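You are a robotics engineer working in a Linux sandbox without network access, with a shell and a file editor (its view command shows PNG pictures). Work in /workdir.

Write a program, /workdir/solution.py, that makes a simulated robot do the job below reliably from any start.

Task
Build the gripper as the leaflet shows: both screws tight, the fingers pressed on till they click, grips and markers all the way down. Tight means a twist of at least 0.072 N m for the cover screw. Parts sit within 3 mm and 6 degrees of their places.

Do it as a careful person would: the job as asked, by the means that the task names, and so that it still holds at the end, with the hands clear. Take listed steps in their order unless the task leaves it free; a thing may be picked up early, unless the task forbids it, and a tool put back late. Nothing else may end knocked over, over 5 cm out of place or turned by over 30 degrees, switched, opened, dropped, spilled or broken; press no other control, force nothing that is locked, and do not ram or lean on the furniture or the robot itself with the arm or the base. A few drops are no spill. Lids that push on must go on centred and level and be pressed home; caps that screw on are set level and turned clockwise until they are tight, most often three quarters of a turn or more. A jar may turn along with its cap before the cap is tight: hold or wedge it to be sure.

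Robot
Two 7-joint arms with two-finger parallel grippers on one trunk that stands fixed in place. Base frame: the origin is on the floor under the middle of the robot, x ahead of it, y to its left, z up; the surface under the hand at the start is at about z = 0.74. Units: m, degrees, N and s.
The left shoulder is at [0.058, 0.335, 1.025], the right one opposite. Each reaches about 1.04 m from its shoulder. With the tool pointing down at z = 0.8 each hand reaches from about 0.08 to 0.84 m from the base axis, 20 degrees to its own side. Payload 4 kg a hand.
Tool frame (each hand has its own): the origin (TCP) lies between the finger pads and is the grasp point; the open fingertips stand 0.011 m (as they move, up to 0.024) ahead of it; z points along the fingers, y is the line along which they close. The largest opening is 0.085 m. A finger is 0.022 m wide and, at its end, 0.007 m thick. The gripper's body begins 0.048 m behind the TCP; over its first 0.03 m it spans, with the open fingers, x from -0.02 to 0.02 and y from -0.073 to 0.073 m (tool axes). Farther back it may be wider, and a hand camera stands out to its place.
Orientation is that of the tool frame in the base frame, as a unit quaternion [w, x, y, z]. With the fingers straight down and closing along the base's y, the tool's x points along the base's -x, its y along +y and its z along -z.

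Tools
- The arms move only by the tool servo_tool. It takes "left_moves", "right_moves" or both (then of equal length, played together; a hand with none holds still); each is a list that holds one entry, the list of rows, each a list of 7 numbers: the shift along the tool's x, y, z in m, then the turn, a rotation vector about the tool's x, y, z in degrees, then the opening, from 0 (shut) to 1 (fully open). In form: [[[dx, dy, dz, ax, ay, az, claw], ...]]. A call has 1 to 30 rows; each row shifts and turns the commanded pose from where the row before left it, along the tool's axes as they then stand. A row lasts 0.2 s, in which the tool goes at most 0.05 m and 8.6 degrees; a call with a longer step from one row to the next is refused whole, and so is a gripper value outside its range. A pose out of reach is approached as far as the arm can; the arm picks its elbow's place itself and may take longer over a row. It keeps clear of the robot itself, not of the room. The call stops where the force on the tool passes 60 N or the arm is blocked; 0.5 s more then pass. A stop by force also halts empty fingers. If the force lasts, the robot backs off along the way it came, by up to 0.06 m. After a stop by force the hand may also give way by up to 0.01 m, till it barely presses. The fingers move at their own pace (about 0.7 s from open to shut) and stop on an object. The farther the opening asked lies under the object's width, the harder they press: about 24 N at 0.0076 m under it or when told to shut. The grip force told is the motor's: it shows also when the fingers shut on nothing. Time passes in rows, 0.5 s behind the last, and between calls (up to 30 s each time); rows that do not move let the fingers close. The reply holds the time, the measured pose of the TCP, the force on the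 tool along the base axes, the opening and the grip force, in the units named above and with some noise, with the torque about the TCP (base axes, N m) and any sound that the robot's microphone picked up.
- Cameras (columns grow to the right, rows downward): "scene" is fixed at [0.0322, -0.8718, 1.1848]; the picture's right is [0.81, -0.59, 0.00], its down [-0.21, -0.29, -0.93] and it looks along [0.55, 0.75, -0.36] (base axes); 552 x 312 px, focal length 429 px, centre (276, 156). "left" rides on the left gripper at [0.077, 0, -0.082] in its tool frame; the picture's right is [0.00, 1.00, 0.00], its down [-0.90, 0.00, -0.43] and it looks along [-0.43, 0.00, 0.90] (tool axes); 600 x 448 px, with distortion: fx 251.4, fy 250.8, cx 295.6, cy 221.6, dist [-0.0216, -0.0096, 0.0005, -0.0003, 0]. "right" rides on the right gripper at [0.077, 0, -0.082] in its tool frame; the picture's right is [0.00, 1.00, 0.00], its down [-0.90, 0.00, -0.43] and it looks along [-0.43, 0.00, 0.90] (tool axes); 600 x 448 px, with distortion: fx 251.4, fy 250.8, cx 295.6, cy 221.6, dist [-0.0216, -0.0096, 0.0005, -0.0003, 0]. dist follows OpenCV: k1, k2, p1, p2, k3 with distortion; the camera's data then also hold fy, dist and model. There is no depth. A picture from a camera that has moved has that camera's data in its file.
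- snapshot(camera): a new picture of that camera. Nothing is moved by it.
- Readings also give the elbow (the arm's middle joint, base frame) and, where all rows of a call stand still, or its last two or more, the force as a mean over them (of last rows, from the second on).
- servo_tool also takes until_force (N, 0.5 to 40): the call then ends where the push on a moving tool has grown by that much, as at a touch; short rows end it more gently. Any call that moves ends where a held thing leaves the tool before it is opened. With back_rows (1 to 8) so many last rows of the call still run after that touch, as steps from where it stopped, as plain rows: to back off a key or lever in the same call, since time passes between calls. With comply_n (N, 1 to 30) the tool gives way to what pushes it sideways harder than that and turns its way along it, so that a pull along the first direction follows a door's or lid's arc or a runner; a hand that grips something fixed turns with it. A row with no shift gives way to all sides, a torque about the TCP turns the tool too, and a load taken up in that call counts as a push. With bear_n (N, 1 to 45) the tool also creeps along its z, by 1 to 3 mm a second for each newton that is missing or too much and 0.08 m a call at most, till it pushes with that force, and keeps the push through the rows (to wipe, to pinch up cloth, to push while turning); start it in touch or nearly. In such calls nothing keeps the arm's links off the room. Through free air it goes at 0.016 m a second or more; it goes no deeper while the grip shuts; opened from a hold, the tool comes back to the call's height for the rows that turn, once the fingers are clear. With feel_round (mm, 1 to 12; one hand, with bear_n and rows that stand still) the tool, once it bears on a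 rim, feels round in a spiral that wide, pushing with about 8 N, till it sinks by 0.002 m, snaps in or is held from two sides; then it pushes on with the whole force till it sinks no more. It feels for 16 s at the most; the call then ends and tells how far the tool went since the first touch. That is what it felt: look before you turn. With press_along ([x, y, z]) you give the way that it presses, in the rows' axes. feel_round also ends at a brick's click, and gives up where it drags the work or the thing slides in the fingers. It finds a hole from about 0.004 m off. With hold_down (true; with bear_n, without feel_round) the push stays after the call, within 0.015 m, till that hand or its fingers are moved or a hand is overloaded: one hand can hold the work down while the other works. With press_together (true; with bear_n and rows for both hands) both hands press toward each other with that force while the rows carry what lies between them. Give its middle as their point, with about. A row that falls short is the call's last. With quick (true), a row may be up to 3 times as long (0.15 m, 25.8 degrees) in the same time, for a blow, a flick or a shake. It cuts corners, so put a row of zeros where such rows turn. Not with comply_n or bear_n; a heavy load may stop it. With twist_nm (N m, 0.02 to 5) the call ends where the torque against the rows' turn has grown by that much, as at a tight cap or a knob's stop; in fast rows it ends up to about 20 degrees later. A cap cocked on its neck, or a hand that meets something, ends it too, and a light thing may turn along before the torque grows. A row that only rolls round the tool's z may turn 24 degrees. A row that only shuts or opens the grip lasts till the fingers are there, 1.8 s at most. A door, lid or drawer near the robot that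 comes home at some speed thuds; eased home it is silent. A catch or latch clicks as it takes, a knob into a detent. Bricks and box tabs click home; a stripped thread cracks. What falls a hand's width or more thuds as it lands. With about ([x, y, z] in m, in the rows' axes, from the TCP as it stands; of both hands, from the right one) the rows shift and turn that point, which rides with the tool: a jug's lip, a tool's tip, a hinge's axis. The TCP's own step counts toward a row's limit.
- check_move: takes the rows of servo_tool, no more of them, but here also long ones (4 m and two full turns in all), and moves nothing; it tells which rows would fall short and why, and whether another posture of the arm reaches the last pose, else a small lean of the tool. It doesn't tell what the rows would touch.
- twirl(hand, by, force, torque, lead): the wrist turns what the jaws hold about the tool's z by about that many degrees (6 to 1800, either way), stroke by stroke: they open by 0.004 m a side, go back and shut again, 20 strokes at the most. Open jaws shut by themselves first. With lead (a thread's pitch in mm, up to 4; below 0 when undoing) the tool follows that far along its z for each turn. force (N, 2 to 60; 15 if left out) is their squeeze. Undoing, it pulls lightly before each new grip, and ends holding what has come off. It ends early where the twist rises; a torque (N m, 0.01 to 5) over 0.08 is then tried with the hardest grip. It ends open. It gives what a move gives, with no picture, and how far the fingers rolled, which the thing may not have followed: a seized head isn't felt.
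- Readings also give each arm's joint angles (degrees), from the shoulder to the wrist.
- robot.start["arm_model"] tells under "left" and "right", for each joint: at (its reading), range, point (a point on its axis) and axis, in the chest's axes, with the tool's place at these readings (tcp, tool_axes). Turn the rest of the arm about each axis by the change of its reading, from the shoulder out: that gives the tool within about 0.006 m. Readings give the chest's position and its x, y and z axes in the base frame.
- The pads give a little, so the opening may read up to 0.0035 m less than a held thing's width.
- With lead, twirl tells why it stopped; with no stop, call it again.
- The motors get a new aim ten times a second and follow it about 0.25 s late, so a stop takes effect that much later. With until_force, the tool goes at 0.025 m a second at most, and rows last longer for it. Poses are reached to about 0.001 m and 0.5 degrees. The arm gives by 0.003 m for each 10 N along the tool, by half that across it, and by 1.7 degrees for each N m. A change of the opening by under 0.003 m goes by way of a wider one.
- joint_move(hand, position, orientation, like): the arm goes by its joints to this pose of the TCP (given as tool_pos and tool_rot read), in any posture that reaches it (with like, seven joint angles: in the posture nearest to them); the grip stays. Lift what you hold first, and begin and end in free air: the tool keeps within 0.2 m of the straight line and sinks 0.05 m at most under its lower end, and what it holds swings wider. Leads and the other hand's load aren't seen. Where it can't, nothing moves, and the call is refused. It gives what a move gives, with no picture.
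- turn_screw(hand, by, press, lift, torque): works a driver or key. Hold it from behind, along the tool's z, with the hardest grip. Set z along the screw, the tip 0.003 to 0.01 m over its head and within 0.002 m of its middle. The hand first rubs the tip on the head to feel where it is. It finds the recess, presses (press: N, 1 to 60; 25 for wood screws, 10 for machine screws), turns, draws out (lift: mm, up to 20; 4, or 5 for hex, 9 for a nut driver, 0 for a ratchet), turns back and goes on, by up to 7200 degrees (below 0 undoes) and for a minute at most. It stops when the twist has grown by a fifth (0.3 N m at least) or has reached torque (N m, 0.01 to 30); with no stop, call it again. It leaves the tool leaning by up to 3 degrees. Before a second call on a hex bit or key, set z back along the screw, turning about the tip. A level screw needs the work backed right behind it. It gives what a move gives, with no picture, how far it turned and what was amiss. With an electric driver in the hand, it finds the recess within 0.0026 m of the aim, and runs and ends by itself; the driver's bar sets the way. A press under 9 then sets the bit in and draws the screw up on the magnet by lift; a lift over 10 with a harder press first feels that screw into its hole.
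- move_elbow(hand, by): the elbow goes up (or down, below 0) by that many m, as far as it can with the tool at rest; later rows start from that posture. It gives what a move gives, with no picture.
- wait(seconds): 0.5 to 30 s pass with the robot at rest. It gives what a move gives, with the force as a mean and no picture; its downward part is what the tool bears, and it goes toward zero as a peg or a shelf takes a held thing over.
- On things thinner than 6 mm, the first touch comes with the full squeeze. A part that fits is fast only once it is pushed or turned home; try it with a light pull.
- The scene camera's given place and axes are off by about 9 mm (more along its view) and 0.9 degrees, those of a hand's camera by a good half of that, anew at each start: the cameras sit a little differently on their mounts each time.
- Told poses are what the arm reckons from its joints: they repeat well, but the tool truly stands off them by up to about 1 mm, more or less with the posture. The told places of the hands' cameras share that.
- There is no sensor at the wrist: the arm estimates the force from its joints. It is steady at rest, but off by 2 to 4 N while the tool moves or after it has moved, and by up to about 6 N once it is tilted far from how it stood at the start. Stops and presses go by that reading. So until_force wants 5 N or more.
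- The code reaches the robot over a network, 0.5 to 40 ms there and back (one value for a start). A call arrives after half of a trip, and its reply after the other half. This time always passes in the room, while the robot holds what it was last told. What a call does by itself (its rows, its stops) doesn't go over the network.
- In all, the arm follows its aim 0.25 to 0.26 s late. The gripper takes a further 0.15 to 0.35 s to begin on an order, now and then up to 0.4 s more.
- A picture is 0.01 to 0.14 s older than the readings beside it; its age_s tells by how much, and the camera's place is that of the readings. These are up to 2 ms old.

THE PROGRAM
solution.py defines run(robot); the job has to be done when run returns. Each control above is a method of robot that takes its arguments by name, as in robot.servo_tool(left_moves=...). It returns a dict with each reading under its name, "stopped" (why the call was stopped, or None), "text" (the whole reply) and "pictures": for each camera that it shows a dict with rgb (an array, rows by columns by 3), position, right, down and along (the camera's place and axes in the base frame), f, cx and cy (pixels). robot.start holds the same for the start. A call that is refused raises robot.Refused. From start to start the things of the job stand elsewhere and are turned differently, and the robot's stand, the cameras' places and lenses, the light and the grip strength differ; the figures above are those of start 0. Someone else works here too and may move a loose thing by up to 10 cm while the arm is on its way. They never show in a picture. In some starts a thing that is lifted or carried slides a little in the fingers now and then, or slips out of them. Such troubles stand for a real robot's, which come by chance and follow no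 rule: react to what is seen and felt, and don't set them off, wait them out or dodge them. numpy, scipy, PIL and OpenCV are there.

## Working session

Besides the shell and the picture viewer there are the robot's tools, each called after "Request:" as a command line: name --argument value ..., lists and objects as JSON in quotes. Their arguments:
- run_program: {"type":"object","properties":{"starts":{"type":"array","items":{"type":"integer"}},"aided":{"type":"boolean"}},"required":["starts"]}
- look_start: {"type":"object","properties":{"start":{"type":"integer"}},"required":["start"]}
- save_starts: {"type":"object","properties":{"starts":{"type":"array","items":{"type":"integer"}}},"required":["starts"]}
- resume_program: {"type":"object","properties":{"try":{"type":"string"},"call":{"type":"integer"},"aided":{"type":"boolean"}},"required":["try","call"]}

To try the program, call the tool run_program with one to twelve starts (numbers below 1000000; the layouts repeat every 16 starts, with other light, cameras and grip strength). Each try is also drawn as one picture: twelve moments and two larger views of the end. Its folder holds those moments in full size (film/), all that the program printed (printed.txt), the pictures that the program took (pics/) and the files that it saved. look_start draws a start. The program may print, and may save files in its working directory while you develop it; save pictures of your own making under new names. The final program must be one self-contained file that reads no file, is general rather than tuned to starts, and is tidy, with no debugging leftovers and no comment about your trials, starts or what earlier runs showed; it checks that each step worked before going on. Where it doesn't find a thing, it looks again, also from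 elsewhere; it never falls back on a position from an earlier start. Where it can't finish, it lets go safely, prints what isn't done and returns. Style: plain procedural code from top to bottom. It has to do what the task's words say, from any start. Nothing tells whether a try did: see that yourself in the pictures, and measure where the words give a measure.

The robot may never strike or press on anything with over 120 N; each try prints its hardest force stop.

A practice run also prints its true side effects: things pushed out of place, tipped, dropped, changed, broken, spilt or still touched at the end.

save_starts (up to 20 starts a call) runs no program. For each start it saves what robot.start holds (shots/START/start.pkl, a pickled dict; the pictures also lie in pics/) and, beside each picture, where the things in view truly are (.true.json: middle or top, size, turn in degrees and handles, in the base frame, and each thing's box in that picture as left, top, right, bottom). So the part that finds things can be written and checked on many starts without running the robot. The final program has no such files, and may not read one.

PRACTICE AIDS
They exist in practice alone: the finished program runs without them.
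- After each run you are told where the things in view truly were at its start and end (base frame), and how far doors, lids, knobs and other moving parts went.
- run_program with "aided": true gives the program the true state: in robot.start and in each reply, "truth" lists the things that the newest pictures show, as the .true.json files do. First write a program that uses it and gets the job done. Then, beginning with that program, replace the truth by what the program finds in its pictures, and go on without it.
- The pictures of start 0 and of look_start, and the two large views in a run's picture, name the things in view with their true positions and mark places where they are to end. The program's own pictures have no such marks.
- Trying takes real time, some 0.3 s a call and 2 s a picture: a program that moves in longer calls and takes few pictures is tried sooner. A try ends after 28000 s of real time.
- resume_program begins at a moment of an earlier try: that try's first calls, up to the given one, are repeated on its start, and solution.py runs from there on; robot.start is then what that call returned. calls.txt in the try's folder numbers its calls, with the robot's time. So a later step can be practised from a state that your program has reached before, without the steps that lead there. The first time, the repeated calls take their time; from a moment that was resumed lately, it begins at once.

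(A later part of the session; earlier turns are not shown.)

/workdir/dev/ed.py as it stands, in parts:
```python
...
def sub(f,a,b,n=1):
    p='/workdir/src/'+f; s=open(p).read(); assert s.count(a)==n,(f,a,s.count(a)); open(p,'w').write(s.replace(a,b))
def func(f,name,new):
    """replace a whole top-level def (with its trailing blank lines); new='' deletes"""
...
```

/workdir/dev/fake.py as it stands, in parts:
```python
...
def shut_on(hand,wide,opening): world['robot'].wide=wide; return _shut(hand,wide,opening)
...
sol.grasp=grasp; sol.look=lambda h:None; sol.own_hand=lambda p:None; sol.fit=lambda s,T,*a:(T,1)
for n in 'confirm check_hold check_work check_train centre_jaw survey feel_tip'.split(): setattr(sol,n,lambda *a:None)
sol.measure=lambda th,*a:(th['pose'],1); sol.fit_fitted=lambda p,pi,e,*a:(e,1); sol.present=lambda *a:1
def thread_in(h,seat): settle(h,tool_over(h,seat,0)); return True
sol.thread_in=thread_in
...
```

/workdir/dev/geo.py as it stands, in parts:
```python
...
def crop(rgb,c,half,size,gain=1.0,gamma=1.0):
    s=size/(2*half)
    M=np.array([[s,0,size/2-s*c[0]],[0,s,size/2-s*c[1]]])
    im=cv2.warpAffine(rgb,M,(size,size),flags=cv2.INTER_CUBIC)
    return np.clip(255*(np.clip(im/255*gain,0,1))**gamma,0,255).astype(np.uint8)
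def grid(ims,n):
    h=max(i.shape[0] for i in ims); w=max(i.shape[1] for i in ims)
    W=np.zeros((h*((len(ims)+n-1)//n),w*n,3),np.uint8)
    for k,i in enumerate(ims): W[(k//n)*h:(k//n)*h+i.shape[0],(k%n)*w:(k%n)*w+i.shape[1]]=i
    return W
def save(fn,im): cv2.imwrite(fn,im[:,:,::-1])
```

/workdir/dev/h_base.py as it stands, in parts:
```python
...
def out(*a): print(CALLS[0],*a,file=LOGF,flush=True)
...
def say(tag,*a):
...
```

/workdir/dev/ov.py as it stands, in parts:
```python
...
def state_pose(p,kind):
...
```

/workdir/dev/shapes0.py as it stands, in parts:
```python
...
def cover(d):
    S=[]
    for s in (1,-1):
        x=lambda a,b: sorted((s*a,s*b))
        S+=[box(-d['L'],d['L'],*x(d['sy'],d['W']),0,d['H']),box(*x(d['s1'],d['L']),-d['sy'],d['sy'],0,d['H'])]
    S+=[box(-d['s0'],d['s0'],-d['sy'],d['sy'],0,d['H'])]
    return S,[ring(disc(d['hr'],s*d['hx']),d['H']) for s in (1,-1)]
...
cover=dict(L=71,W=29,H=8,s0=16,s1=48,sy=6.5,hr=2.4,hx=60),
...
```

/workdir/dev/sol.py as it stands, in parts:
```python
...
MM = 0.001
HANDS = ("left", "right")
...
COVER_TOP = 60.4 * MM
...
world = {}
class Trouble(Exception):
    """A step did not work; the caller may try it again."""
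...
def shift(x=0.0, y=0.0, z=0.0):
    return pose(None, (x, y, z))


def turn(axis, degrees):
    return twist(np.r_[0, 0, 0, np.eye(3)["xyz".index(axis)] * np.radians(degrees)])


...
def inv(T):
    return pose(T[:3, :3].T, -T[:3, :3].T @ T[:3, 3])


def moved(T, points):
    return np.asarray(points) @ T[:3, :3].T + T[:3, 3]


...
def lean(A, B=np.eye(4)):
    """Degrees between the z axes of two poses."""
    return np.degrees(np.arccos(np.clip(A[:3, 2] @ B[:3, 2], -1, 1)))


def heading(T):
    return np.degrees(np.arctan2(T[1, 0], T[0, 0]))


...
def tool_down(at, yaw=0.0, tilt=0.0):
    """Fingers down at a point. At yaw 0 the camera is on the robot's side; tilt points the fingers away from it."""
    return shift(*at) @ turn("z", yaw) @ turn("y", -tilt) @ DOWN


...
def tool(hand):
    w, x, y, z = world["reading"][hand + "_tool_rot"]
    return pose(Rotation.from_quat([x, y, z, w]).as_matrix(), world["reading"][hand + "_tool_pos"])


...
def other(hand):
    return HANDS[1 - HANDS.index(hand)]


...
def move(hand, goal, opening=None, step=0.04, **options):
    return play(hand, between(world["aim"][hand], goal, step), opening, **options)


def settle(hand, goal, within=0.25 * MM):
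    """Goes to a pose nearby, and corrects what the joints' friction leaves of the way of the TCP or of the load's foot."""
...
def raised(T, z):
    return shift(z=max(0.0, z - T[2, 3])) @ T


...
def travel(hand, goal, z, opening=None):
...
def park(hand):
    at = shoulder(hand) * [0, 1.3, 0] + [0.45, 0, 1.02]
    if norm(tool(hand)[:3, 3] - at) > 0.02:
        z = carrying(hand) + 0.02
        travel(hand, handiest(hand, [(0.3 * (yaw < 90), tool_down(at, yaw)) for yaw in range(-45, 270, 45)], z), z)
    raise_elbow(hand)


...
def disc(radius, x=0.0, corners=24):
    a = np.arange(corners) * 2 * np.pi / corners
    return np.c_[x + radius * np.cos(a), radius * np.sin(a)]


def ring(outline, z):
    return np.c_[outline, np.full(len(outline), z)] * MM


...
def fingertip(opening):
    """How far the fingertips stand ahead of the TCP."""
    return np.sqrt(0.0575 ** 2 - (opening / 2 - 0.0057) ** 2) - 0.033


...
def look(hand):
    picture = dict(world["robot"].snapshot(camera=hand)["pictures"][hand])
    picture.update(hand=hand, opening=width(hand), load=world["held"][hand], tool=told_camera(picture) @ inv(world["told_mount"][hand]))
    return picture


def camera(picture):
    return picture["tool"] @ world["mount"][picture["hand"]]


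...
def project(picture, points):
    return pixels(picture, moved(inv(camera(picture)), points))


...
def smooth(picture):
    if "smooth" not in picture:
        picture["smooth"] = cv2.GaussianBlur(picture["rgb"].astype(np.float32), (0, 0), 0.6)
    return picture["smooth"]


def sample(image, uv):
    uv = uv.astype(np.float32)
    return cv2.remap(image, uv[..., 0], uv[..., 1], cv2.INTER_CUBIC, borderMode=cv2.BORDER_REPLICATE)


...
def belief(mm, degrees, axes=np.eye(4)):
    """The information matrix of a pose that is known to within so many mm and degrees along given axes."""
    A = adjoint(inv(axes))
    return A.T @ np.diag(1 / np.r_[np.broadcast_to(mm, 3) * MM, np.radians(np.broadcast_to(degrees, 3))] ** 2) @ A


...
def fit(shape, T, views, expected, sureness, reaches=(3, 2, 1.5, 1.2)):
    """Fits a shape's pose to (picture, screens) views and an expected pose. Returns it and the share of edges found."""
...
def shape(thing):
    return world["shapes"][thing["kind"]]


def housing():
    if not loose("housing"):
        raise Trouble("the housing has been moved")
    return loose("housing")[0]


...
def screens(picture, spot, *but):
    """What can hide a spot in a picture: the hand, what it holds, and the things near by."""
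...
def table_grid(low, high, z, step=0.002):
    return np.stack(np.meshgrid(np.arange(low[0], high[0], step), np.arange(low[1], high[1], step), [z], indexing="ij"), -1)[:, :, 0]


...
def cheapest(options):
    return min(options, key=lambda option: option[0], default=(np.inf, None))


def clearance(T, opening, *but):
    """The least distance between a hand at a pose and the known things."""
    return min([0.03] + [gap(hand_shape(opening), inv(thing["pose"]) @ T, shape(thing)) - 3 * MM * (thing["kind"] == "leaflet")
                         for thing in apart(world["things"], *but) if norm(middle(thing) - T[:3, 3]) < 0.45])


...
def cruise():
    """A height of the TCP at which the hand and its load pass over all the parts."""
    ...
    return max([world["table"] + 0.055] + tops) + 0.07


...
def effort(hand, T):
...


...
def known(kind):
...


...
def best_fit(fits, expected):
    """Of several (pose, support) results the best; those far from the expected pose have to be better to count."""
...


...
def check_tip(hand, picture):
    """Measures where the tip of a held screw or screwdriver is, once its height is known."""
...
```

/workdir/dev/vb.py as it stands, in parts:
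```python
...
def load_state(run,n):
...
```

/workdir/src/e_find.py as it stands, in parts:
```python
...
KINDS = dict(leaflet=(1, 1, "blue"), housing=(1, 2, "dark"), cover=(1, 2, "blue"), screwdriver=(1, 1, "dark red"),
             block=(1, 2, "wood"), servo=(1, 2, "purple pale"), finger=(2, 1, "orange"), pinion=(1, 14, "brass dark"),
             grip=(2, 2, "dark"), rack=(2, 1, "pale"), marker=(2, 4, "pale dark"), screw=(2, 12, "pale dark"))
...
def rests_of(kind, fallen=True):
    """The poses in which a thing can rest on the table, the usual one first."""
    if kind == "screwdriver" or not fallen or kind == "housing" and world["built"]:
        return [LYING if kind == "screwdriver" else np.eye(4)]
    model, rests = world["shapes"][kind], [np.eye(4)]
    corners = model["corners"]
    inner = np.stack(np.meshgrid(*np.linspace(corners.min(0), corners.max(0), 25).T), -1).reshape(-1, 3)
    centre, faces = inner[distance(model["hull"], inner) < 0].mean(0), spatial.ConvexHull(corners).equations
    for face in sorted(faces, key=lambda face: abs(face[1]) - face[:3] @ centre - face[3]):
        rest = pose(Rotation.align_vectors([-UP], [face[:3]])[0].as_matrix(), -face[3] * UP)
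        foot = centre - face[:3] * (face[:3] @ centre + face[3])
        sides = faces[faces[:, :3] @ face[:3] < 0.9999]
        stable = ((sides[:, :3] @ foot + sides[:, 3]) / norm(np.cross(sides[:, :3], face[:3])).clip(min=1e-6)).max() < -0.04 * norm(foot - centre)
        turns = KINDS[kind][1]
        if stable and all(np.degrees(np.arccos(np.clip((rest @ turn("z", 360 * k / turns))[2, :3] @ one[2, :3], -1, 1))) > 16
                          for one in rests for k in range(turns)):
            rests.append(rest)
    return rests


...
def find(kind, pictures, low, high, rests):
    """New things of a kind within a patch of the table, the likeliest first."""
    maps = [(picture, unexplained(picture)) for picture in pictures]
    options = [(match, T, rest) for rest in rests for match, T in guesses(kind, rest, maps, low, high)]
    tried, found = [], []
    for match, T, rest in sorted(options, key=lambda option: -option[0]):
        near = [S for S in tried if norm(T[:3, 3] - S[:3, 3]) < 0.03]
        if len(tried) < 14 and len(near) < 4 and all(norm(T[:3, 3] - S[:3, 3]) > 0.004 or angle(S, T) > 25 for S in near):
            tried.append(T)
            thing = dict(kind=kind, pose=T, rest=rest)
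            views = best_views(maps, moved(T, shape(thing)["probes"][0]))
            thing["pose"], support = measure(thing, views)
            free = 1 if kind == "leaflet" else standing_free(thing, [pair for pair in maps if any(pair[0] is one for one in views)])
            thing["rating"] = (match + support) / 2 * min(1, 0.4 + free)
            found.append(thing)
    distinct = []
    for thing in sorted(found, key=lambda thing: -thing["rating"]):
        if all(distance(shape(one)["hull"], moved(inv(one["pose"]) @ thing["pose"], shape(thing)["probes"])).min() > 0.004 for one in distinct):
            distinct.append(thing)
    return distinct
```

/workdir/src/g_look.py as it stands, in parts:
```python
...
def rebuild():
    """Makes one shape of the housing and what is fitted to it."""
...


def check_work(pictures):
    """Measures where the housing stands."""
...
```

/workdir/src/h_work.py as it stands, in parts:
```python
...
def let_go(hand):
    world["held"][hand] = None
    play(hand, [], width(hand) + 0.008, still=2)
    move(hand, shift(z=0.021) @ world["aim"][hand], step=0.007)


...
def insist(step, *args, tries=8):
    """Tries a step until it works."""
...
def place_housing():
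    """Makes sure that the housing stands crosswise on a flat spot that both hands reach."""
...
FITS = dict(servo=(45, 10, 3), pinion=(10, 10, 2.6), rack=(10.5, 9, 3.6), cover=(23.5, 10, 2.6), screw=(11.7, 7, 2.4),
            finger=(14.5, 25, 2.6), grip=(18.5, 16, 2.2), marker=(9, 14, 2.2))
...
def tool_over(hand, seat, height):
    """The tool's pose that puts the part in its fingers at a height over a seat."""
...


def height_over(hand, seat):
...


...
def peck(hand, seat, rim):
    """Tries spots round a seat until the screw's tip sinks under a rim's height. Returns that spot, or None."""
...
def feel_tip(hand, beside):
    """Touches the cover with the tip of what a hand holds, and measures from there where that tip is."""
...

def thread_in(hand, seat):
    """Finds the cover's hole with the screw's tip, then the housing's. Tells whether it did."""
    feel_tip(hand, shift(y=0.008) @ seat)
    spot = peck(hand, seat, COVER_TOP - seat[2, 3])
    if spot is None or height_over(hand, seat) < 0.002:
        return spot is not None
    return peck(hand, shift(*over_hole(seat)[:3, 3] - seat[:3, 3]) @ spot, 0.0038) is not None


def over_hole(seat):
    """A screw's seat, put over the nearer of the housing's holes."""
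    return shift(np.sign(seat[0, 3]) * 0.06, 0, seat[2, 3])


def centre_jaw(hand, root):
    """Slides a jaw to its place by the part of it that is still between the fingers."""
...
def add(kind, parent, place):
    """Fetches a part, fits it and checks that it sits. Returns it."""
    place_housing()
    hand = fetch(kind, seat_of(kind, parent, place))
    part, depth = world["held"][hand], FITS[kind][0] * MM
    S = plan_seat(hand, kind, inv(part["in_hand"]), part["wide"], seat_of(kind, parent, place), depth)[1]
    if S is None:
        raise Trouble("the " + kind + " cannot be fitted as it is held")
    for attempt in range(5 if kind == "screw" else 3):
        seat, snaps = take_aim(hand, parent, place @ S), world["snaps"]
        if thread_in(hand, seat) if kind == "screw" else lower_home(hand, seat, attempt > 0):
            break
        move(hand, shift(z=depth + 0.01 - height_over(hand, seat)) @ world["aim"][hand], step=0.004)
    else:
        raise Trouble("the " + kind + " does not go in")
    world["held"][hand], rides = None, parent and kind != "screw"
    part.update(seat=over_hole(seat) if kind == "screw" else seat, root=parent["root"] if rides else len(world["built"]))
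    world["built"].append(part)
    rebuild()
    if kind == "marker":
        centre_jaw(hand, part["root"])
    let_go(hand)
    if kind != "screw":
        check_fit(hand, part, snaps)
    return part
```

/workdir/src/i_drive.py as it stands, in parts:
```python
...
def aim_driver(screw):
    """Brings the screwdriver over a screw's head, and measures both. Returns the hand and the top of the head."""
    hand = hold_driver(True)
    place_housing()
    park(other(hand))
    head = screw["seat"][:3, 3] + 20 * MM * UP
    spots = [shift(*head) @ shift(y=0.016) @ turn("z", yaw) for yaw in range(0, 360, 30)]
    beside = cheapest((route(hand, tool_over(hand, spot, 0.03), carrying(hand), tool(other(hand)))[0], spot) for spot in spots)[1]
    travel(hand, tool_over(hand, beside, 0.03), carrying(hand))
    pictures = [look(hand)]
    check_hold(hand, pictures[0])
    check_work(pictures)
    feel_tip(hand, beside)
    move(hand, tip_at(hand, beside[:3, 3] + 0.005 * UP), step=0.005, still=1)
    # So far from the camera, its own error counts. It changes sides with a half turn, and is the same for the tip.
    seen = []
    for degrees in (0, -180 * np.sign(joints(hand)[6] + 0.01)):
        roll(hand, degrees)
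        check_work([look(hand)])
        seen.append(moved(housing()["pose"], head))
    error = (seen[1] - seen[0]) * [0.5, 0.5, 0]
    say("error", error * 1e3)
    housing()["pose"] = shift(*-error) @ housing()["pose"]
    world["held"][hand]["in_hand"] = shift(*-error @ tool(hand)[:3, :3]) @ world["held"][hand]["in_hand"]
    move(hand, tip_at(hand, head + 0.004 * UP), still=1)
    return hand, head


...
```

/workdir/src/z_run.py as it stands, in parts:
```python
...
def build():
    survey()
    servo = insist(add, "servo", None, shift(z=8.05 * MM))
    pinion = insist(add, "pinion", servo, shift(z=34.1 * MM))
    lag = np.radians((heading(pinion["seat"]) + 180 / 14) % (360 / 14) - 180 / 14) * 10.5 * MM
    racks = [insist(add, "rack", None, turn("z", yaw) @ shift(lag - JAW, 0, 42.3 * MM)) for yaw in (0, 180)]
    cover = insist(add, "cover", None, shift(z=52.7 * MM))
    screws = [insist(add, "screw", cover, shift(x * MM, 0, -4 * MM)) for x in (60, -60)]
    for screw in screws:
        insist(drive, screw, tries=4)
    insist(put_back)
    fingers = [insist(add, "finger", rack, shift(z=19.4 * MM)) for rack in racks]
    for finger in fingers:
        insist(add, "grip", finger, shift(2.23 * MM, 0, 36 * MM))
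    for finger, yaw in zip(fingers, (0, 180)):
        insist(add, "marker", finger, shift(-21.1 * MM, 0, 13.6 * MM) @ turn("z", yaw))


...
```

View /workdir/v/a.png

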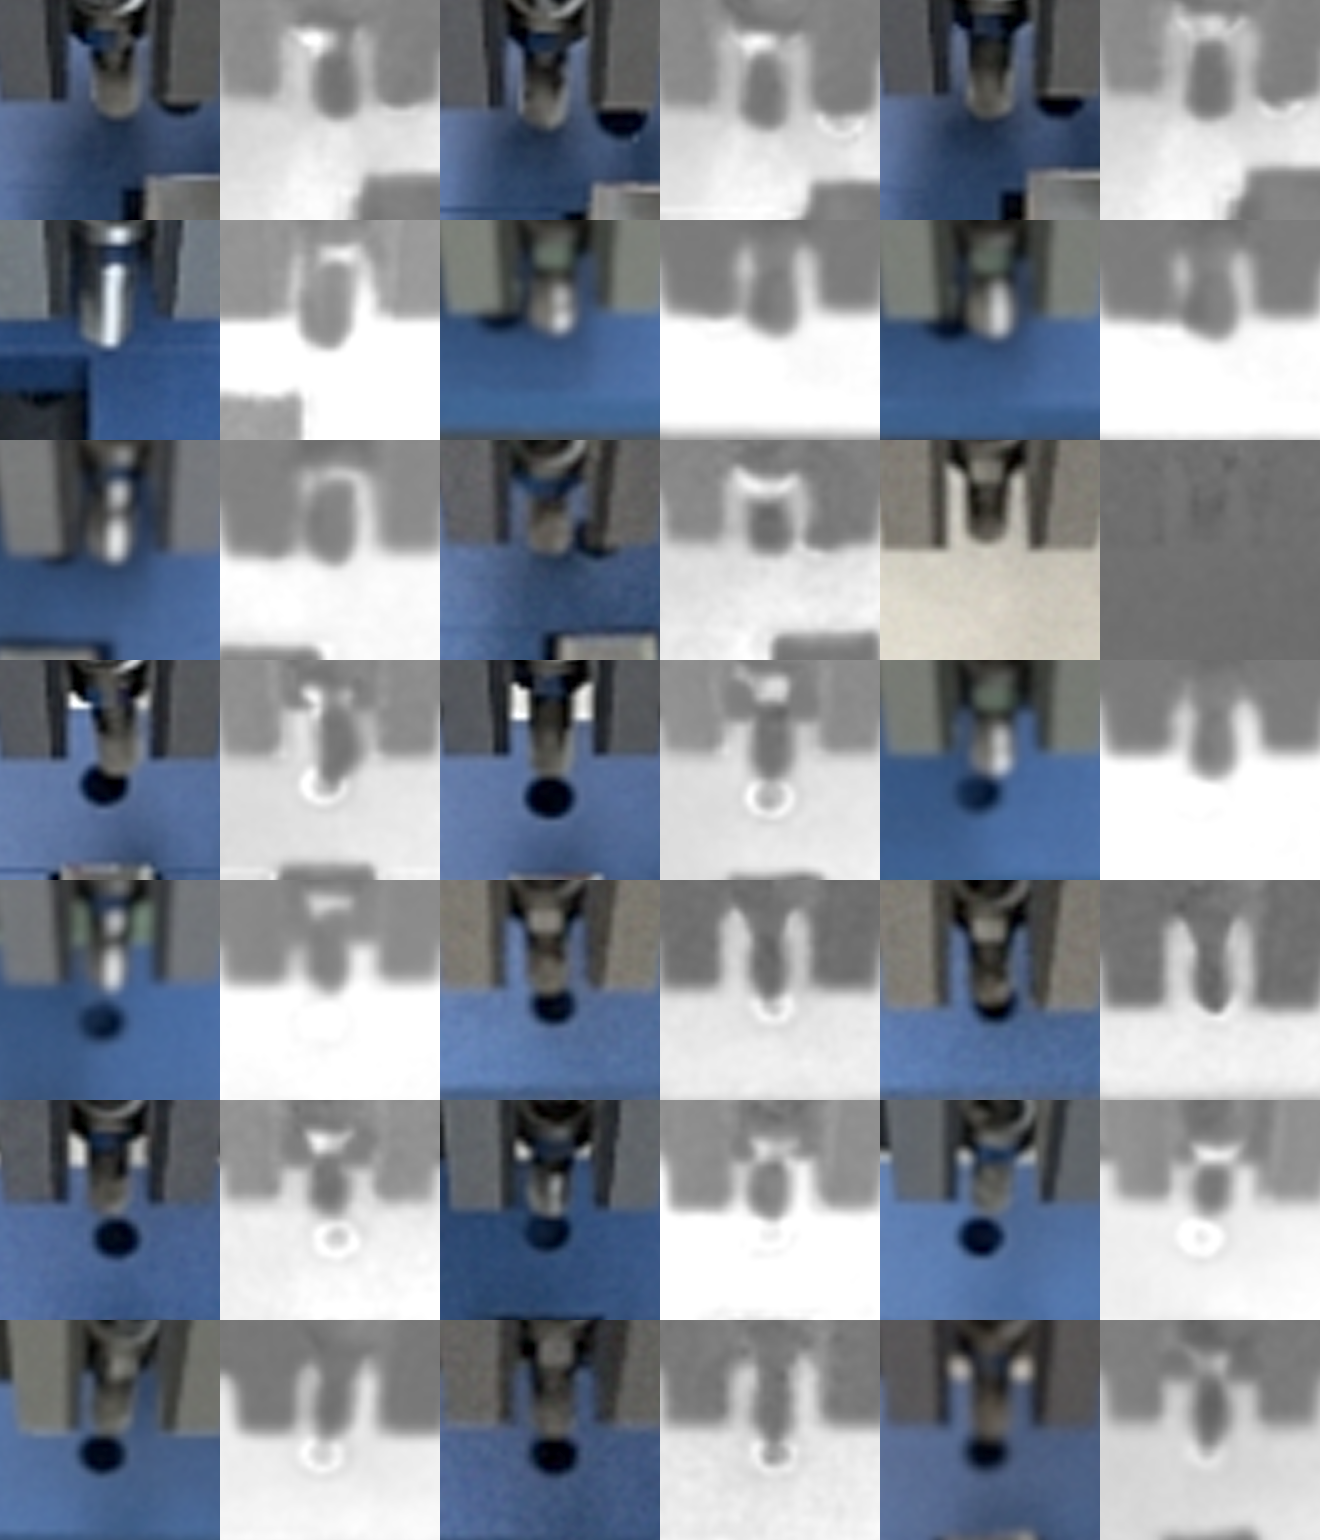

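```bash
cd /workdir/dev; cat ed.py; cp -r ../src src_048; cat > e1.py <<'E'
from ed import *
func('g_look.py','check_tip','''def check_tip(hand, picture):
    """Measures where the tip of the held screwdriver is, once its height is known."""
    thing = world["held"][hand]
    thing["pose"] = expected = picture["tool"] @ thing["in_hand"]
    views, sureness = [(picture, screens(picture, expected[:3, 3], thing))], belief((3, 3, 0.1), (1, 1, 0.3))
    starts = [shift(*(picture["tool"][:3, :2] @ (x * MM, y * MM))[:2]) @ expected for x in (0, -1.5, 1.5, -3, 3) for y in (0, -1.2, 1.2)]
    T, support = best_fit([fit(shape(thing), T, views, expected, sureness) for T in starts], expected)
    say("tip", thing, T, support, picture["tool"])
    thing["in_hand"] = inv(picture["tool"]) @ T


def against_blue(picture, centre, outline, radius, across):
    """The level shift at which something round at a centre stands out best from the blue cover, and how clearly it does.

    The outline is a list of (degrees from the camera's side, height in mm); across limits the shift to the sides."""
    blue, sight = smooth(picture) @ np.float32([-1, 0, 1]), camera(picture)[:3, 3] - centre
    axes = turn("z", np.degrees(np.arctan2(sight[1], sight[0])))
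    shifts = moved(axes, table_grid((-0.005, -across), (0.005, across), 0, 0.0001).reshape(-1, 1, 3))
    outer, inner = (sample(blue, project(picture, centre + shifts + [moved(axes @ turn("z", a), (r, 0, z * MM)) for a, z in outline]))
                    for r in (radius + 0.7 * MM, radius - 0.7 * MM))
    best = (outer - inner).mean(1).argmax()
    return shifts[best, 0], 1 - inner[best].mean() / max(outer[best].mean(), 20)


def check_screw(hand, picture):
    """Measures where the tip of a held screw is while it touches the cover."""
    screw, outline = world["held"][hand], [(a, 0.2) for a in range(-90, 91, 15)] + [(a, z) for a in (-90, 90) for z in (1.5, 3)]
    T = picture["tool"] @ screw["in_hand"]
    off, clear = against_blue(picture, T[:3, 3], outline, 2 * MM, 0.002)
    say("screw", off @ picture["tool"][:3, :3] * 1e3, clear)
    if clear < 0.2:
        raise Trouble("the screw's tip is not to be seen")
    screw["in_hand"] = inv(picture["tool"]) @ shift(*off) @ T


def hole_in_cover(picture, seat):
    """A screw's seat, put under the cover's hole as a picture shows it."""
    work = housing()["pose"]
    off, clear = against_blue(picture, moved(work, [*seat[:2, 3], COVER_TOP]), [(a, 0) for a in range(0, 360, 20)], 2.7 * MM, 0.005)
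    say("hole", off @ work[:3, :3] * 1e3, clear)
    return shift(*off @ work[:3, :3] * [1, 1, 0] * (clear > 0.2)) @ seat
''')
E
python e1.py; cd ..; python build.py h_base; cd dev; cat > t_tip2.py <<'E'
from vb import *
import sol
sol.say=lambda *a: print('   ',*a)
cases=pickle.load(open('cases.pkl','rb')); ims=[]
for r,n,tip in cases:
    p=load_state(r,n); T=state_pose(p,'screw'); print(r,n,tip); t0=time.time()
    if tip[2]<30: continue
    c=project(p,moved(T,[0,0,-.002])); a=crop(p['rgb'],c,22,220,gamma=.8); s=5
    if tip[2]<63:
        world['held'][p['hand']]=dict(kind='screw',in_hand=inv(p['tool'])@T); check_screw(p['hand'],p)
        ih=world['held'][p['hand']]['in_hand']; print('      in hand',ih[:3,3]*1e3); P=moved(p['tool']@ih,ring(disc(2),.2))
    else:
        S=hole_in_cover(p,shift(np.sign(tip[0])*.06,0,.0487)); P=moved(housing()['pose']@S,ring(disc(2.7),11.7))
    for u in (project(p,P)-c)*s+110: cv2.circle(a,(int(round(u[0]*16)),int(round(u[1]*16))),12,(255,0,0),-1,cv2.LINE_AA,4)
    ims.append(np.ascontiguousarray(a[::-1,::-1]))
print(time.time()-t0)
save('/workdir/v/a.png',grid(ims,6))
E
python t_tip2.py
```

```text
import re
def sub(f,a,b,n=1):
    p='/workdir/src/'+f; s=open(p).read(); assert s.count(a)==n,(f,a,s.count(a)); open(p,'w').write(s.replace(a,b))
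def func(f,name,new):
    """replace a whole top-level def (with its trailing blank lines); new='' deletes"""
    p='/workdir/src/'+f; s=open(p).read()
    m=re.search(r'^def %s\(.*?(?=^\S|\Z)'%name,s,re.S|re.M) 
    i=s.index('def %s('%name); assert i==0 or s[i-1]=='\n'
    j=s.index('\n',i)+1
    m=re.search(r'^\S',s[j:],re.M); k=j+m.start() if m else len(s)
    body=new.strip('\n')
    open(p,'w').write(s[:i]+(body+('\n\n\n' if m else '\n') if body else '')+s[k:])
2013 lines
048_start24 233 [59.61 -0.   67.21]
    hole [0.8 0.5 0. ] 0.65155923
048_start24 236 [60.38  8.35 60.29]
    screw [ 0.49 -0.8  -0.  ] 1.0172565
      in hand [ 0.24 -0.8  38.04]
048_start24 321 [60.14  1.28 68.57]
    hole [-2.59  0.73 -0.  ] 0.64419115
048_start24 324 [59.56  8.41 60.23]
    screw [1.7  0.7  0.01] 0.99375933
      in hand [ 1.67  0.4  36.21]
048_start24 429 [60.82  0.58 67.77]
    hole [0.39 0.7  0.  ] 0.6233993
048_start24 432 [60.52  8.47 60.  ]
    screw [ 0.6  -0.01 -0.  ] 1.0493226
      in hand [ 2.29  0.29 36.29]
048_start24 529 [-59.34  -0.57  67.84]
    hole [-4.31 -0.95  0.  ] 0.58133626
048_start24 532 [-60.03   7.92  60.19]
    screw [1.69 0.43 0.  ] 0.5533358
      in hand [ 1.67  0.43 37.21]
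042_start6 257 [59.88 -0.33 68.59]
    hole [-4.98  0.4   0.  ] 0.44901896
042_start6 260 [60.42  4.8  59.93]
    screw [ 0.23 -0.49  0.02] 0.6876086
      in hand [ 0.95  0.17 38.12]
042_start6 379 [58.02  0.69 67.82]
    hole [-0.6  0.9  0. ] 0.29145622
042_start6 382 [57.95  5.27 59.97]
    screw [ 0.82 -0.58  0.01] 0.6236236
      in hand [ 1.48 -0.33 37.11]
042_start6 408 [-61.86   0.28  68.52]
    hole [-0.9 -0.5  0. ] 0.31256145
042_start6 411 [-61.71   5.37  59.98]
    screw [ 1.11 -0.36  0.08] 0.6314812
      in hand [-0.44  0.26 37.24]
042_start5 255 [59.41 -0.24 68.31]
    hole [ 0.79 -0.52  0.  ] 0.82101506
042_start5 258 [59.98  4.95 60.33]
    screw [-0.2  0.1 -0. ] 1.0737771
      in hand [-0.85 -0.45 39.76]
042_start5 279 [-60.2    0.35  67.86]
    hole [ 4.6   0.62 -0.01] 1.0552517
042_start5 287 [-60.24   0.36  68.24]
    hole [ 0.4  -0.11 -0.  ] 0.7351006
042_start5 295 [-60.35   0.76  67.93]
    hole [0.42 0.48 0.  ] 0.79942966
042_start5 301 [-139.73   38.32   16.13]
041_start0 232 [60.33  1.29 67.88]
    hole [0.62 0.89 0.  ] 0.5386805
041_start0 244 [61.2   1.78 68.1 ]
    hole [0.52 0.69 0.  ] 0.51021063
041_start0 278 [-59.94  -0.63  68.07]
    hole [-5.03 -0.44  0.  ] 0.6513134
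041_start0 292 [-59.91   0.21  68.19]
    hole [-4.98  0.54  0.  ] 0.6829626
041_start2 231 [60.38 -1.15 69.2 ]
    hole [ 0.08 -0.41 -0.  ] 0.4502911
041_start2 245 [60.84 -1.45 68.48]
    hole [ 0.15 -0.61  0.  ] 0.43964165
041_start2 276 [-59.51  -1.47  69.48]
    hole [ 0.56 -0.64  0.  ] 0.45740336
041_start2 290 [-59.11  -1.46  67.82]
    hole [ 0.35 -0.82  0.  ] 0.4837724
041_start3 208 [58.58  0.78 68.4 ]
    hole [0.06 0.61 0.  ] 0.45390475
041_start3 237 [-60.49   1.03  69.4 ]
    hole [0.41 0.17 0.  ] 0.57760805
041_start4 245 [60.15 -1.   69.28]
    hole [ 4.99 -1.25  0.  ] 0.73112524
041_start4 259 [60.71 -0.53 68.78]
    hole [ 4.99 -0.71  0.  ] 0.85111994
041_start4 300 [59.8   0.65 68.33]
    hole [0.6  0.02 0.  ] 0.9818792
041_start4 314 [60.7   0.97 68.03]
    hole [ 0.11 -0.4   0.  ] 0.6324699
021_start1 242 [60.06 -0.79 68.17]
    hole [-5.   -1.01 -0.01] 1.0530355
021_start1 274 [-59.16   0.4   68.36]
    hole [-3.9   0.24  0.  ] 1.1535271
021_start1 288 [-60.     0.14  68.35]
    hole [-4.9  0.1  0. ] 1.0642858
0.04195570945739746
```

View /workdir/v/a.png

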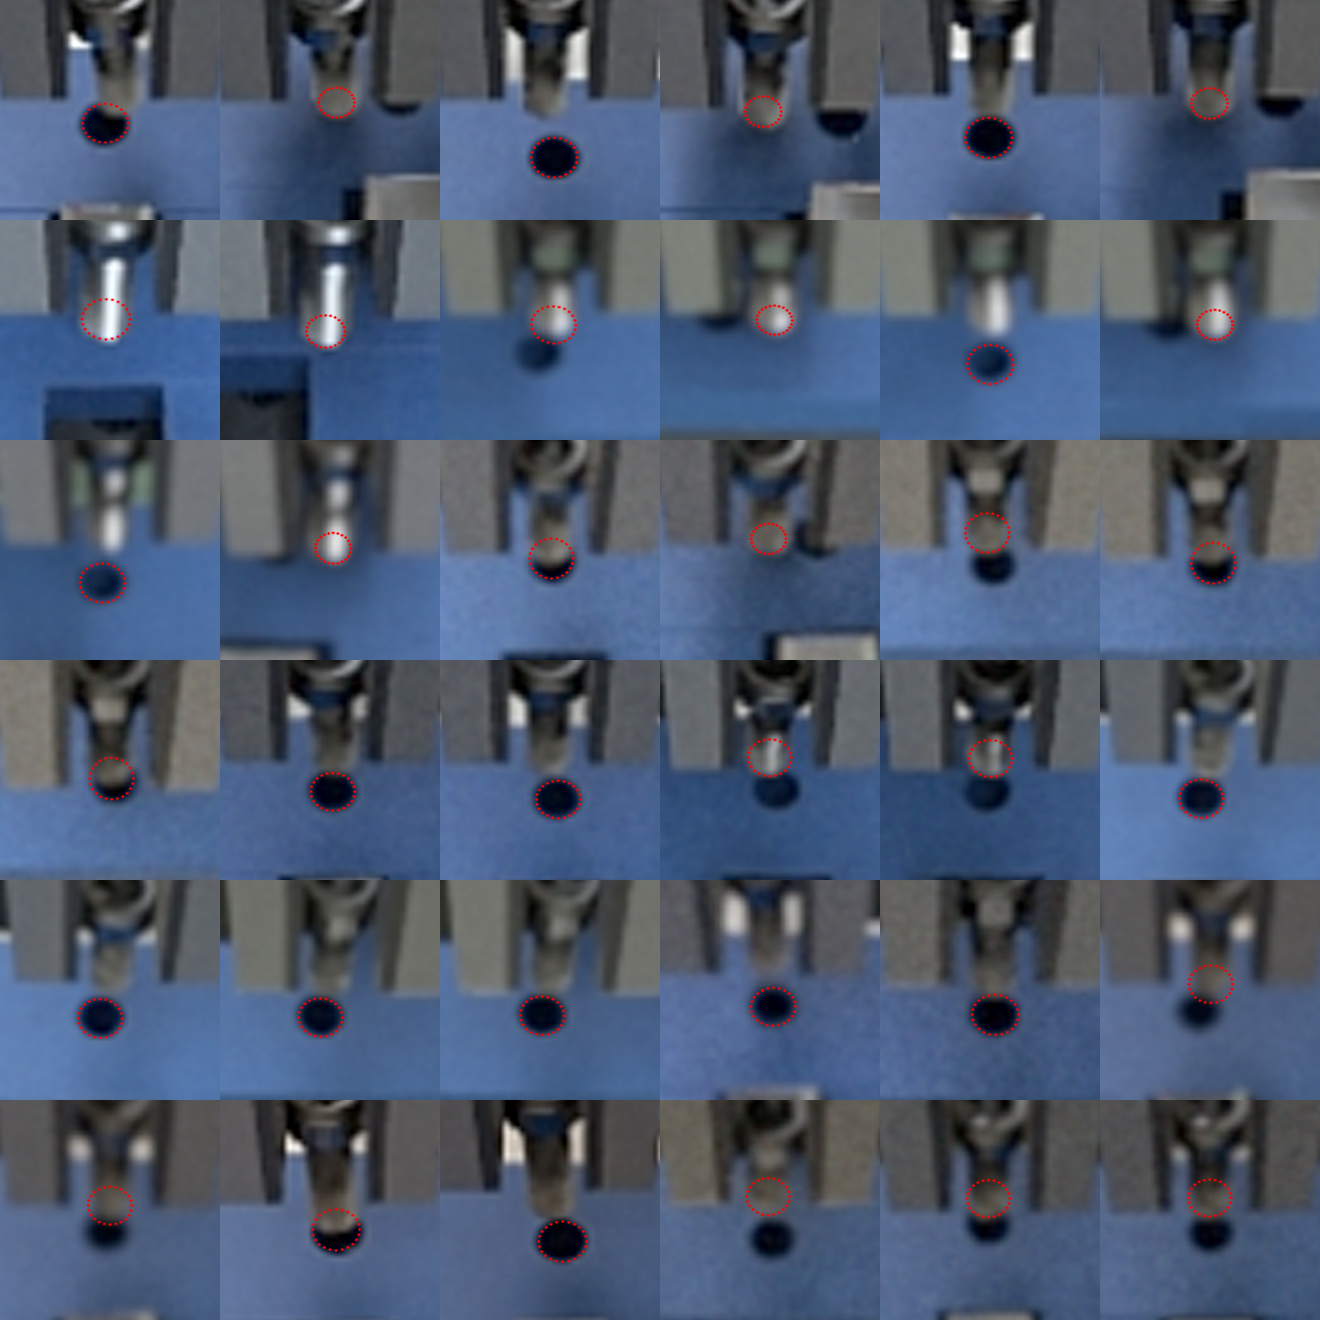

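```bash
cd /workdir/dev; cat > e2.py <<'E'
from ed import *
func('g_look.py','against_blue','''def round_spot(picture, colour, centre, outline, radius, across):
    """The level shift at which something round at a centre lacks a colour most against its ground, and how clearly it does.

    The outline is a list of (degrees from the camera's side, height in mm); across limits the shift to the sides."""
    image, sight = smooth(picture) @ np.float32(colour), camera(picture)[:3, 3] - centre
    axes = turn("z", np.degrees(np.arctan2(sight[1], sight[0])))
    shifts = moved(axes, table_grid((-0.0045, -across), (0.0045, across), 0, 0.0001).reshape(-1, 1, 3))
    outer, inner = (sample(image, project(picture, centre + shifts + [moved(axes @ turn("z", a), (r, 0, z * MM)) for a, z in outline]))
                    for r in (radius + 0.7 * MM, radius - 0.7 * MM))
    best = (outer - inner).mean(1).argmax()
    return shifts[best, 0], 1 - inner[best].mean() / max(outer[best].mean(), 20)
''')
sub('g_look.py','against_blue(picture, T[:3, 3], outline','round_spot(picture, (-1, 0, 1), T[:3, 3], outline')
func('g_look.py','hole_in_cover','''def hole_in_cover(picture, seat):
    """A screw's seat, put under the cover's hole as a picture shows it."""
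    work, outline = housing()["pose"], [(a, 0) for a in range(0, 360, 20)]
    off, clear = round_spot(picture, (0, 0, 1), moved(work, [*seat[:2, 3], COVER_TOP]), outline, 2.7 * MM, 0.004)
    say("hole", off @ work[:3, :3] * 1e3, clear)
    return shift(*off @ work[:3, :3] * [1, 1, 0] * (clear > 0.2)) @ seat
''')
func('h_work.py','peck','''def peck(hand, seat, rim, radii):
    """Dips a screw's tip lightly at spots round a seat until it sinks under a rim's height. Returns that spot, or None."""
    for k, radius in enumerate(radii):
        spot = shift(radius * MM * np.cos(2.5 * k), radius * MM * np.sin(2.5 * k)) @ seat
        if k:
            move(hand, shift(z=0.0035) @ world["aim"][hand])
        settle(hand, tool_over(hand, spot, rim + 0.0015), 0.35 * MM)
        say("entry", hand, seat)
        move(hand, shift(z=rim - 0.002 - height_over(hand, seat)) @ world["aim"][hand], step=0.0012, still=1)
        say("down", hand, seat)
        if height_over(hand, seat) < rim - 0.0011:
            return spot
    return None
''')
func('h_work.py','feel_tip','''def feel_tip(hand, beside, reach, step):
    """Touches the cover with the tip of what a hand holds, which tells how far that tip stands out."""
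    thing, spot = world["held"][hand], shift(*beside[:2, 3], COVER_TOP) @ turn("z", heading(beside))
    move(hand, tool_over(hand, spot, reach), still=1)
    move(hand, tool_over(hand, spot, -reach - 0.003), step=step, until_force=6.5, still=1)
    error = height_over(hand, spot)
    say("down", hand, spot)
    if abs(error) > reach:
        raise Trouble("the " + thing["kind"] + " does not meet the cover")
    thing["in_hand"] = thing["in_hand"] @ shift(z=-error)
''')
func('h_work.py','thread_in','''def thread_in(hand, seat):
    """Measures the screw's tip and the cover's hole, and leads the one through the other into the housing. Tells whether it did."""
    depth = FITS["screw"][0] * MM
    feel_tip(hand, shift(y=0.012) @ seat, 0.0045, 0.0006)
    check_screw(hand, look(hand))
    move(hand, shift(z=0.016) @ world["aim"][hand])
    move(hand, tool_over(hand, seat, depth + 0.016), still=1)
    spot = peck(hand, hole_in_cover(look(hand), seat), depth, [0] + [0.6] * 5 + [1.2] * 5)
    if spot is not None:
        spot = peck(hand, spot, 0.0037, [0] + [0.8] * 5 + [1.5] * 3)
    if spot is not None:
        move(hand, shift(z=-0.0025) @ world["aim"][hand], step=0.0012, still=1)
        say("down", hand, seat)
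    return spot is not None and height_over(hand, seat) < 0.0015
''')
func('h_work.py','over_hole','''def square_cover():
    """Brings the loose cover flush with the housing: pushes both from each end, then pinches their sides."""
    place_housing()
    work, free = housing(), [hand for hand in HANDS if not world["held"][hand]]

    def down_at(x, yaw, opening=0.0):
        return work["pose"] @ tool_down((x * MM, 0, 0.041 + fingertip(opening)), yaw)

    cost, *way = cheapest((effort(hand, down_at(93, yaw)) + effort(hand, down_at(-93, yaw)), hand, yaw) for hand in free for yaw in (0, 180))
    if cost == np.inf:
        raise Trouble("the fingers cannot get at the cover")
    hand, yaw = way
    park(other(hand))
    for k, (begin, end) in enumerate(((89, 78), (-93, -82))):
        if clearance(down_at(begin, yaw), 0.0, work) > 2 * MM:
            travel(hand, raised(down_at(begin, yaw), cruise()), cruise(), 0.0)
            if k == 0:
                check_work([look(hand)])
            move(hand, shift(z=0.022) @ down_at(begin, yaw), step=0.02, still=1)
            if not move(hand, down_at(begin, yaw), step=0.005, until_force=9):
                move(hand, down_at(end, yaw), step=0.003, still=1)
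                say("pushed", inv(work["pose"]) @ tool(hand)[:, 3] * 1e3, world["reading"][hand + "_contact_force"])
                move(hand, down_at(begin, yaw))
    pinch = down_at(-33, yaw, 58 * MM)
    travel(hand, raised(pinch, cruise()), cruise(), 0.075)
    move(hand, shift(z=0.022) @ pinch, step=0.02, still=1)
    if move(hand, pinch, step=0.005, until_force=9, still=1) or not shut_on(hand, 58 * MM, 0.075):
        raise Trouble("the cover cannot be set square")
    let_go(hand)
    move(hand, raised(world["aim"][hand], cruise()), step=0.02)
    cover = known("cover")[0]
    cover["seat"] = shift(z=cover["seat"][2, 3])
    rebuild()
''')
sub('h_work.py','''    for attempt in range(5 if kind == "screw" else 3):
''','''    for attempt in range(5 if kind == "screw" else 3):
        if kind == "screw" and attempt in (1, 3):
            square_cover()
''')
sub('h_work.py','''    world["held"][hand], rides = None, parent and kind != "screw"
    part.update(seat=over_hole(seat) if kind == "screw" else seat, root=parent["root"] if rides else len(world["built"]))''',
'''    world["held"][hand] = None
    part.update(seat=seat, root=parent["root"] if parent else len(world["built"]))''')
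sub('z_run.py','''    cover = insist(add, "cover", None, shift(z=52.7 * MM))
    screws = [insist(add, "screw", cover, shift(x * MM, 0, -4 * MM)) for x in (60, -60)]''','''    insist(add, "cover", None, shift(z=52.7 * MM))
    insist(square_cover, tries=3)
    screws = [insist(add, "screw", None, shift(x * MM, 0, 48.7 * MM)) for x in (60, -60)]''')
sub('i_drive.py','''    feel_tip(hand, beside)
''','''    feel_tip(hand, beside, 0.0075, 0.0011)
    check_tip(hand, look(hand))
''')
sub('e_find.py','''        turns = KINDS[kind][1]
        if stable and all(''','''        turns = KINDS[kind][1]
        if stable and not (kind in ("pinion", "cover") and lean(rest) > 170) and all(''')
sub('e_find.py','''            thing["rating"] = (match + support) / 2 * min(1, 0.4 + free)''','''            thing["rating"] = (match + support) / 2 * min(1, 0.4 + free) - 0.03 * (rest is not rests[0])''')
E
python e2.py; cd ..; python build.py h_base; cd dev; python t_tip2.py | paste - - | grep hole | cut -c1-100; cat h_res.py h_x1.py; cat fake.py
```

```text
2058 lines
048_start24 233 [59.61 -0.   67.21]	    hole [0.3 0.6 0. ] 0.7256725
    hole [-2.59  0.83 -0.  ] 0.811224	048_start24 324 [59.56  8.41 60.23]
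048_start24 429 [60.82  0.58 67.77]	    hole [0.39 0.7  0.  ] 0.81096864
    hole [-4.54 -3.65  0.  ] 0.20657551	048_start24 532 [-60.03   7.92  60.19]
042_start6 257 [59.88 -0.33 68.59]	    hole [-0.78 -1.25  0.  ] 0.44820642
    hole [-1.   0.9  0. ] 0.44619703	042_start6 382 [57.95  5.27 59.97]
042_start6 408 [-61.86   0.28  68.52]	    hole [-1.  -0.5  0. ] 0.44218892
    hole [ 0.09 -0.6   0.  ] 0.4901291	042_start5 258 [59.98  4.95 60.33]
042_start5 279 [-60.2    0.35  67.86]	    hole [ 0.1  0.  -0. ] 0.61742014
042_start5 287 [-60.24   0.36  68.24]	    hole [-0.  -0.1 -0. ] 0.55567884
042_start5 295 [-60.35   0.76  67.93]	    hole [-0.2   0.11  0.  ] 0.47049564
    hole [0.62 0.89 0.  ] 0.71806884	041_start0 244 [61.2   1.78 68.1 ]
    hole [0.63 0.98 0.  ] 0.7042374	041_start0 278 [-59.94  -0.63  68.07]
    hole [-0.18  0.41  0.  ] 0.56093913	041_start0 292 [-59.91   0.21  68.19]
    hole [0.01 0.2  0.  ] 0.55440986	041_start2 231 [60.38 -1.15 69.2 ]
    hole [ 0.28 -0.32 -0.  ] 0.6490251	041_start2 245 [60.84 -1.45 68.48]
    hole [ 0.25 -0.62  0.  ] 0.64660716	041_start2 276 [-59.51  -1.47  69.48]
    hole [ 0.76 -0.65  0.  ] 0.6743599	041_start2 290 [-59.11  -1.46  67.82]
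    hole [ 0.55 -0.84  0.  ] 0.69608474	041_start3 208 [58.58  0.78 68.4 ]
    hole [0.25 0.72 0.  ] 0.61300576	041_start3 237 [-60.49   1.03  69.4 ]
    hole [0.32 0.28 0.  ] 0.7331567	041_start4 245 [60.15 -1.   69.28]
    hole [1.1  0.09 0.  ] 0.5467977	041_start4 259 [60.71 -0.53 68.78]
    hole [ 1.2  -0.13  0.  ] 0.56183153	041_start4 300 [59.8   0.65 68.33]
    hole [-0.  0. -0.] 0.5912374	041_start4 314 [60.7   0.97 68.03]
    hole [ 0.31 -0.19  0.  ] 0.83542645	021_start1 242 [60.06 -0.79 68.17]
    hole [ 1.1 -0.5  0. ] 0.6829757	021_start1 274 [-59.16   0.4   68.36]
    hole [-0.   0.2 -0. ] 0.54505646	021_start1 288 [-60.     0.14  68.35]
    hole [ 0.29  0.31 -0.  ] 0.64039063	0.031464576721191406
RES=open('/workdir/dev/res.txt').read().strip()
def setup(robot):
    restore(robot,RES)
    for th in world['things']:
        if th['kind']=='screwdriver' and lean(th['rest'])<1: th.update(pose=th['pose']@turn('z',180)@shift(-.108)@LYING,rest=LYING)
def survey(): pass
def experiment(hand):
    if world.get('second'):
        yaw=lambda:[t['yaw'] for t in TRUTH['now'] if t['name']=='gripper housing'][0]
        y0=yaw(); roll(hand,-4,[shift(z=.0025)])
        for _ in range(8):
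            if abs(yaw()-y0)>3 or joints(hand)[6]>165: break
            roll(hand,10,bear_n=3)
    world['second']=True
def put_back(): raise KeyboardInterrupt
def recover():
    if len(NOTE)>1: raise KeyboardInterrupt
    for hand in HANDS: move(hand, raised(world["aim"][hand], carrying(hand)), step=0.01)
def search(kind): raise KeyboardInterrupt
_run2=run
def run(robot):
    try: _run2(robot)
    except KeyboardInterrupt: print('stopped',NOTE)
from dbg import *
import traceback
class Kin:
    class Refused(Exception): pass
    def __init__(s,st): s.start=st; s.r=dict(st); s.r['text']=''; s.r['stopped']=None; s.t=0; s.wide=0; s.T={}
    def put(s,h,T):
        q=Rotation.from_matrix(T[:3,:3]).as_quat(); s.r[h+'_tool_rot']=[q[3],*q[:3]]; s.r[h+'_tool_pos']=T[:3,3]
    def servo_tool(s,**kw):
        h='left' if 'left_moves' in kw else 'right'; rows=kw[h+'_moves'][0]; T=tool(h); path=[]; assert 1<=len(rows)<=30
        for r in rows:
            assert norm(np.array(r[:3]))<=.05 and (norm(np.array(r[3:6]))<=8.6 or (norm(np.array(r[:5]))<1e-6 and abs(r[5])<=24)),r
            T=T@twist(np.array(r[:6])*np.repeat([1,np.pi/180],3)); path.append(T)
        q,aw=follow(h,joints(h),path)
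        if aw==np.inf: print('   fake: awkward inf',h,q.round())
        s.r[h+'_joint angles']=q; s.put(h,T); s.t+=.2*len(rows)+.5
        s.r[h+'_gripper_width']=max(rows[-1][6]*FULL_WIDTH,s.wide if rows[-1][6]==0 and not world['held'][h] else world['held'][h]['wide'] if world['held'][h] else 0)
        if 'bear_n' in kw:
            s.spin=getattr(s,'spin',0)+sum(r[5] for r in rows); s.r[h+'_ft_torque']=[0,0,.4*(s.spin>2200)]
            s.put(h,shift(z=.0015-height_over(h,shift(z=COVER_TOP)))@T if 0 else shift(z=.0015-(inv(housing()['pose']@shift(z=COVER_TOP))@T@world['held'][h]['in_hand'])[2,3])@T)
            if s.spin>2200: s.spin=0; OUT.append('q%s'%q.round()[[2,3,6]])
        else: s.r[h+'_ft_torque']=[0,0,0]
        s.r['text']='heard: snap' if 'until_force' in kw else ''; s.r['t']=s.t
        return dict(s.r)
    def move_elbow(s,hand,by):
        q=joints(hand); T0=tool(hand)
        for _ in range(200):
            T,axes,points=forward(hand,q); J=np.r_[np.cross(axes,T[:3,3]-points).T,axes.T]; n=np.linalg.svd(J)[2][-1]
            z=lambda q:forward(hand,q)[2][3,2]
            n=n*np.sign(z(q+n)-z(q-n)); q2=follow(hand,q+2*n,[T0])[0]
            if z(q2)<=z(q)+1e-5 or (np.abs(q2)>world['arm'][hand]['range'][:,1]-2).any(): break
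            q=q2
        s.r[hand+'_joint angles']=q; s.t+=1.5; return dict(s.r,text='')
    def turn_screw(s,**kw): OUT.append('q%s'%joints(kw['hand']).round()[[2,3,6]]); return dict(s.r,text='torque asked for',stopped='the torque asked for')
def say(tag,*a):
    if tag=='TROUBLE': a=(a[0],' '.join(f.name for f in traceback.extract_tb(sys.exc_info()[2]))[7:]); assert sum(o[:2]=='T:' for o in OUT)<2
    if tag in('plan','TROUBLE','brace','recover') and not(tag=='plan' and a[1]<3 and not a[2][2]): OUT.append(tag[0]+':'+(' '.join([a[0][:4],'%.1f'%a[1],a[2][0][0]+('%d'%a[2][2] if a[2][2] else '') if a[2] else '-']) if tag=='plan' else str(a)))
    if tag=='meet': OUT.append('meet %.1f %s'%(a[0],np.array(a[1])))
    if tag=='set_down': OUT.append('SET %s %s'%(a[0]['kind'],np.round(a[1][:2,3],2)))
sol.say=say
_shut=sol.shut_on
def shut_on(hand,wide,opening): world['robot'].wide=wide; return _shut(hand,wide,opening)
sol.shut_on=shut_on
_grasp=sol.grasp
def grasp(thing,hand,G,wide,opening):
    world['robot'].wide=wide
    if lean(thing['pose']@G,DOWN)>8: OUT.append('tilt%d'%lean(thing['pose']@G,DOWN))
    _grasp(thing,hand,G,wide,opening)
sol.grasp=grasp; sol.look=lambda h:None; sol.own_hand=lambda p:None; sol.fit=lambda s,T,*a:(T,1)
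for n in 'confirm check_hold check_work check_train centre_jaw survey feel_tip'.split(): setattr(sol,n,lambda *a:None)
sol.measure=lambda th,*a:(th['pose'],1); sol.fit_fitted=lambda p,pi,e,*a:(e,1); sol.present=lambda *a:1
def thread_in(h,seat): settle(h,tool_over(h,seat,0)); return True
sol.thread_in=thread_in
if __name__=='__main__':
  for s in map(int,sys.argv[1:]):
    OUT=[]; d=pickle.load(open(glob.glob(f'/workdir/runs/0[01][90]_start{s}/survey.pkl')[0],'rb')); k=Kin(d['start']); setup(k); del d
    world['things']=pickle.load(open(f'found{s}.pkl','rb')); world['flat']=pickle.load(open(f'site{s}.pkl','rb'))[0]; t0=time.time(); world.pop('borrowed',0)
    for th in world['things']:
        if th['kind']=='screwdriver': th.update(pose=th['pose']@turn('z',180)@shift(-.108)@LYING,rest=LYING)
    try: build()
    except Exception as e: OUT.append('FAILED '+repr(e)+' '.join(f.name for f in traceback.extract_tb(e.__traceback__)))
    print(s,'%.0fs sim %.0f'%(time.time()-t0,k.t),'|'.join(OUT),flush=True)
```

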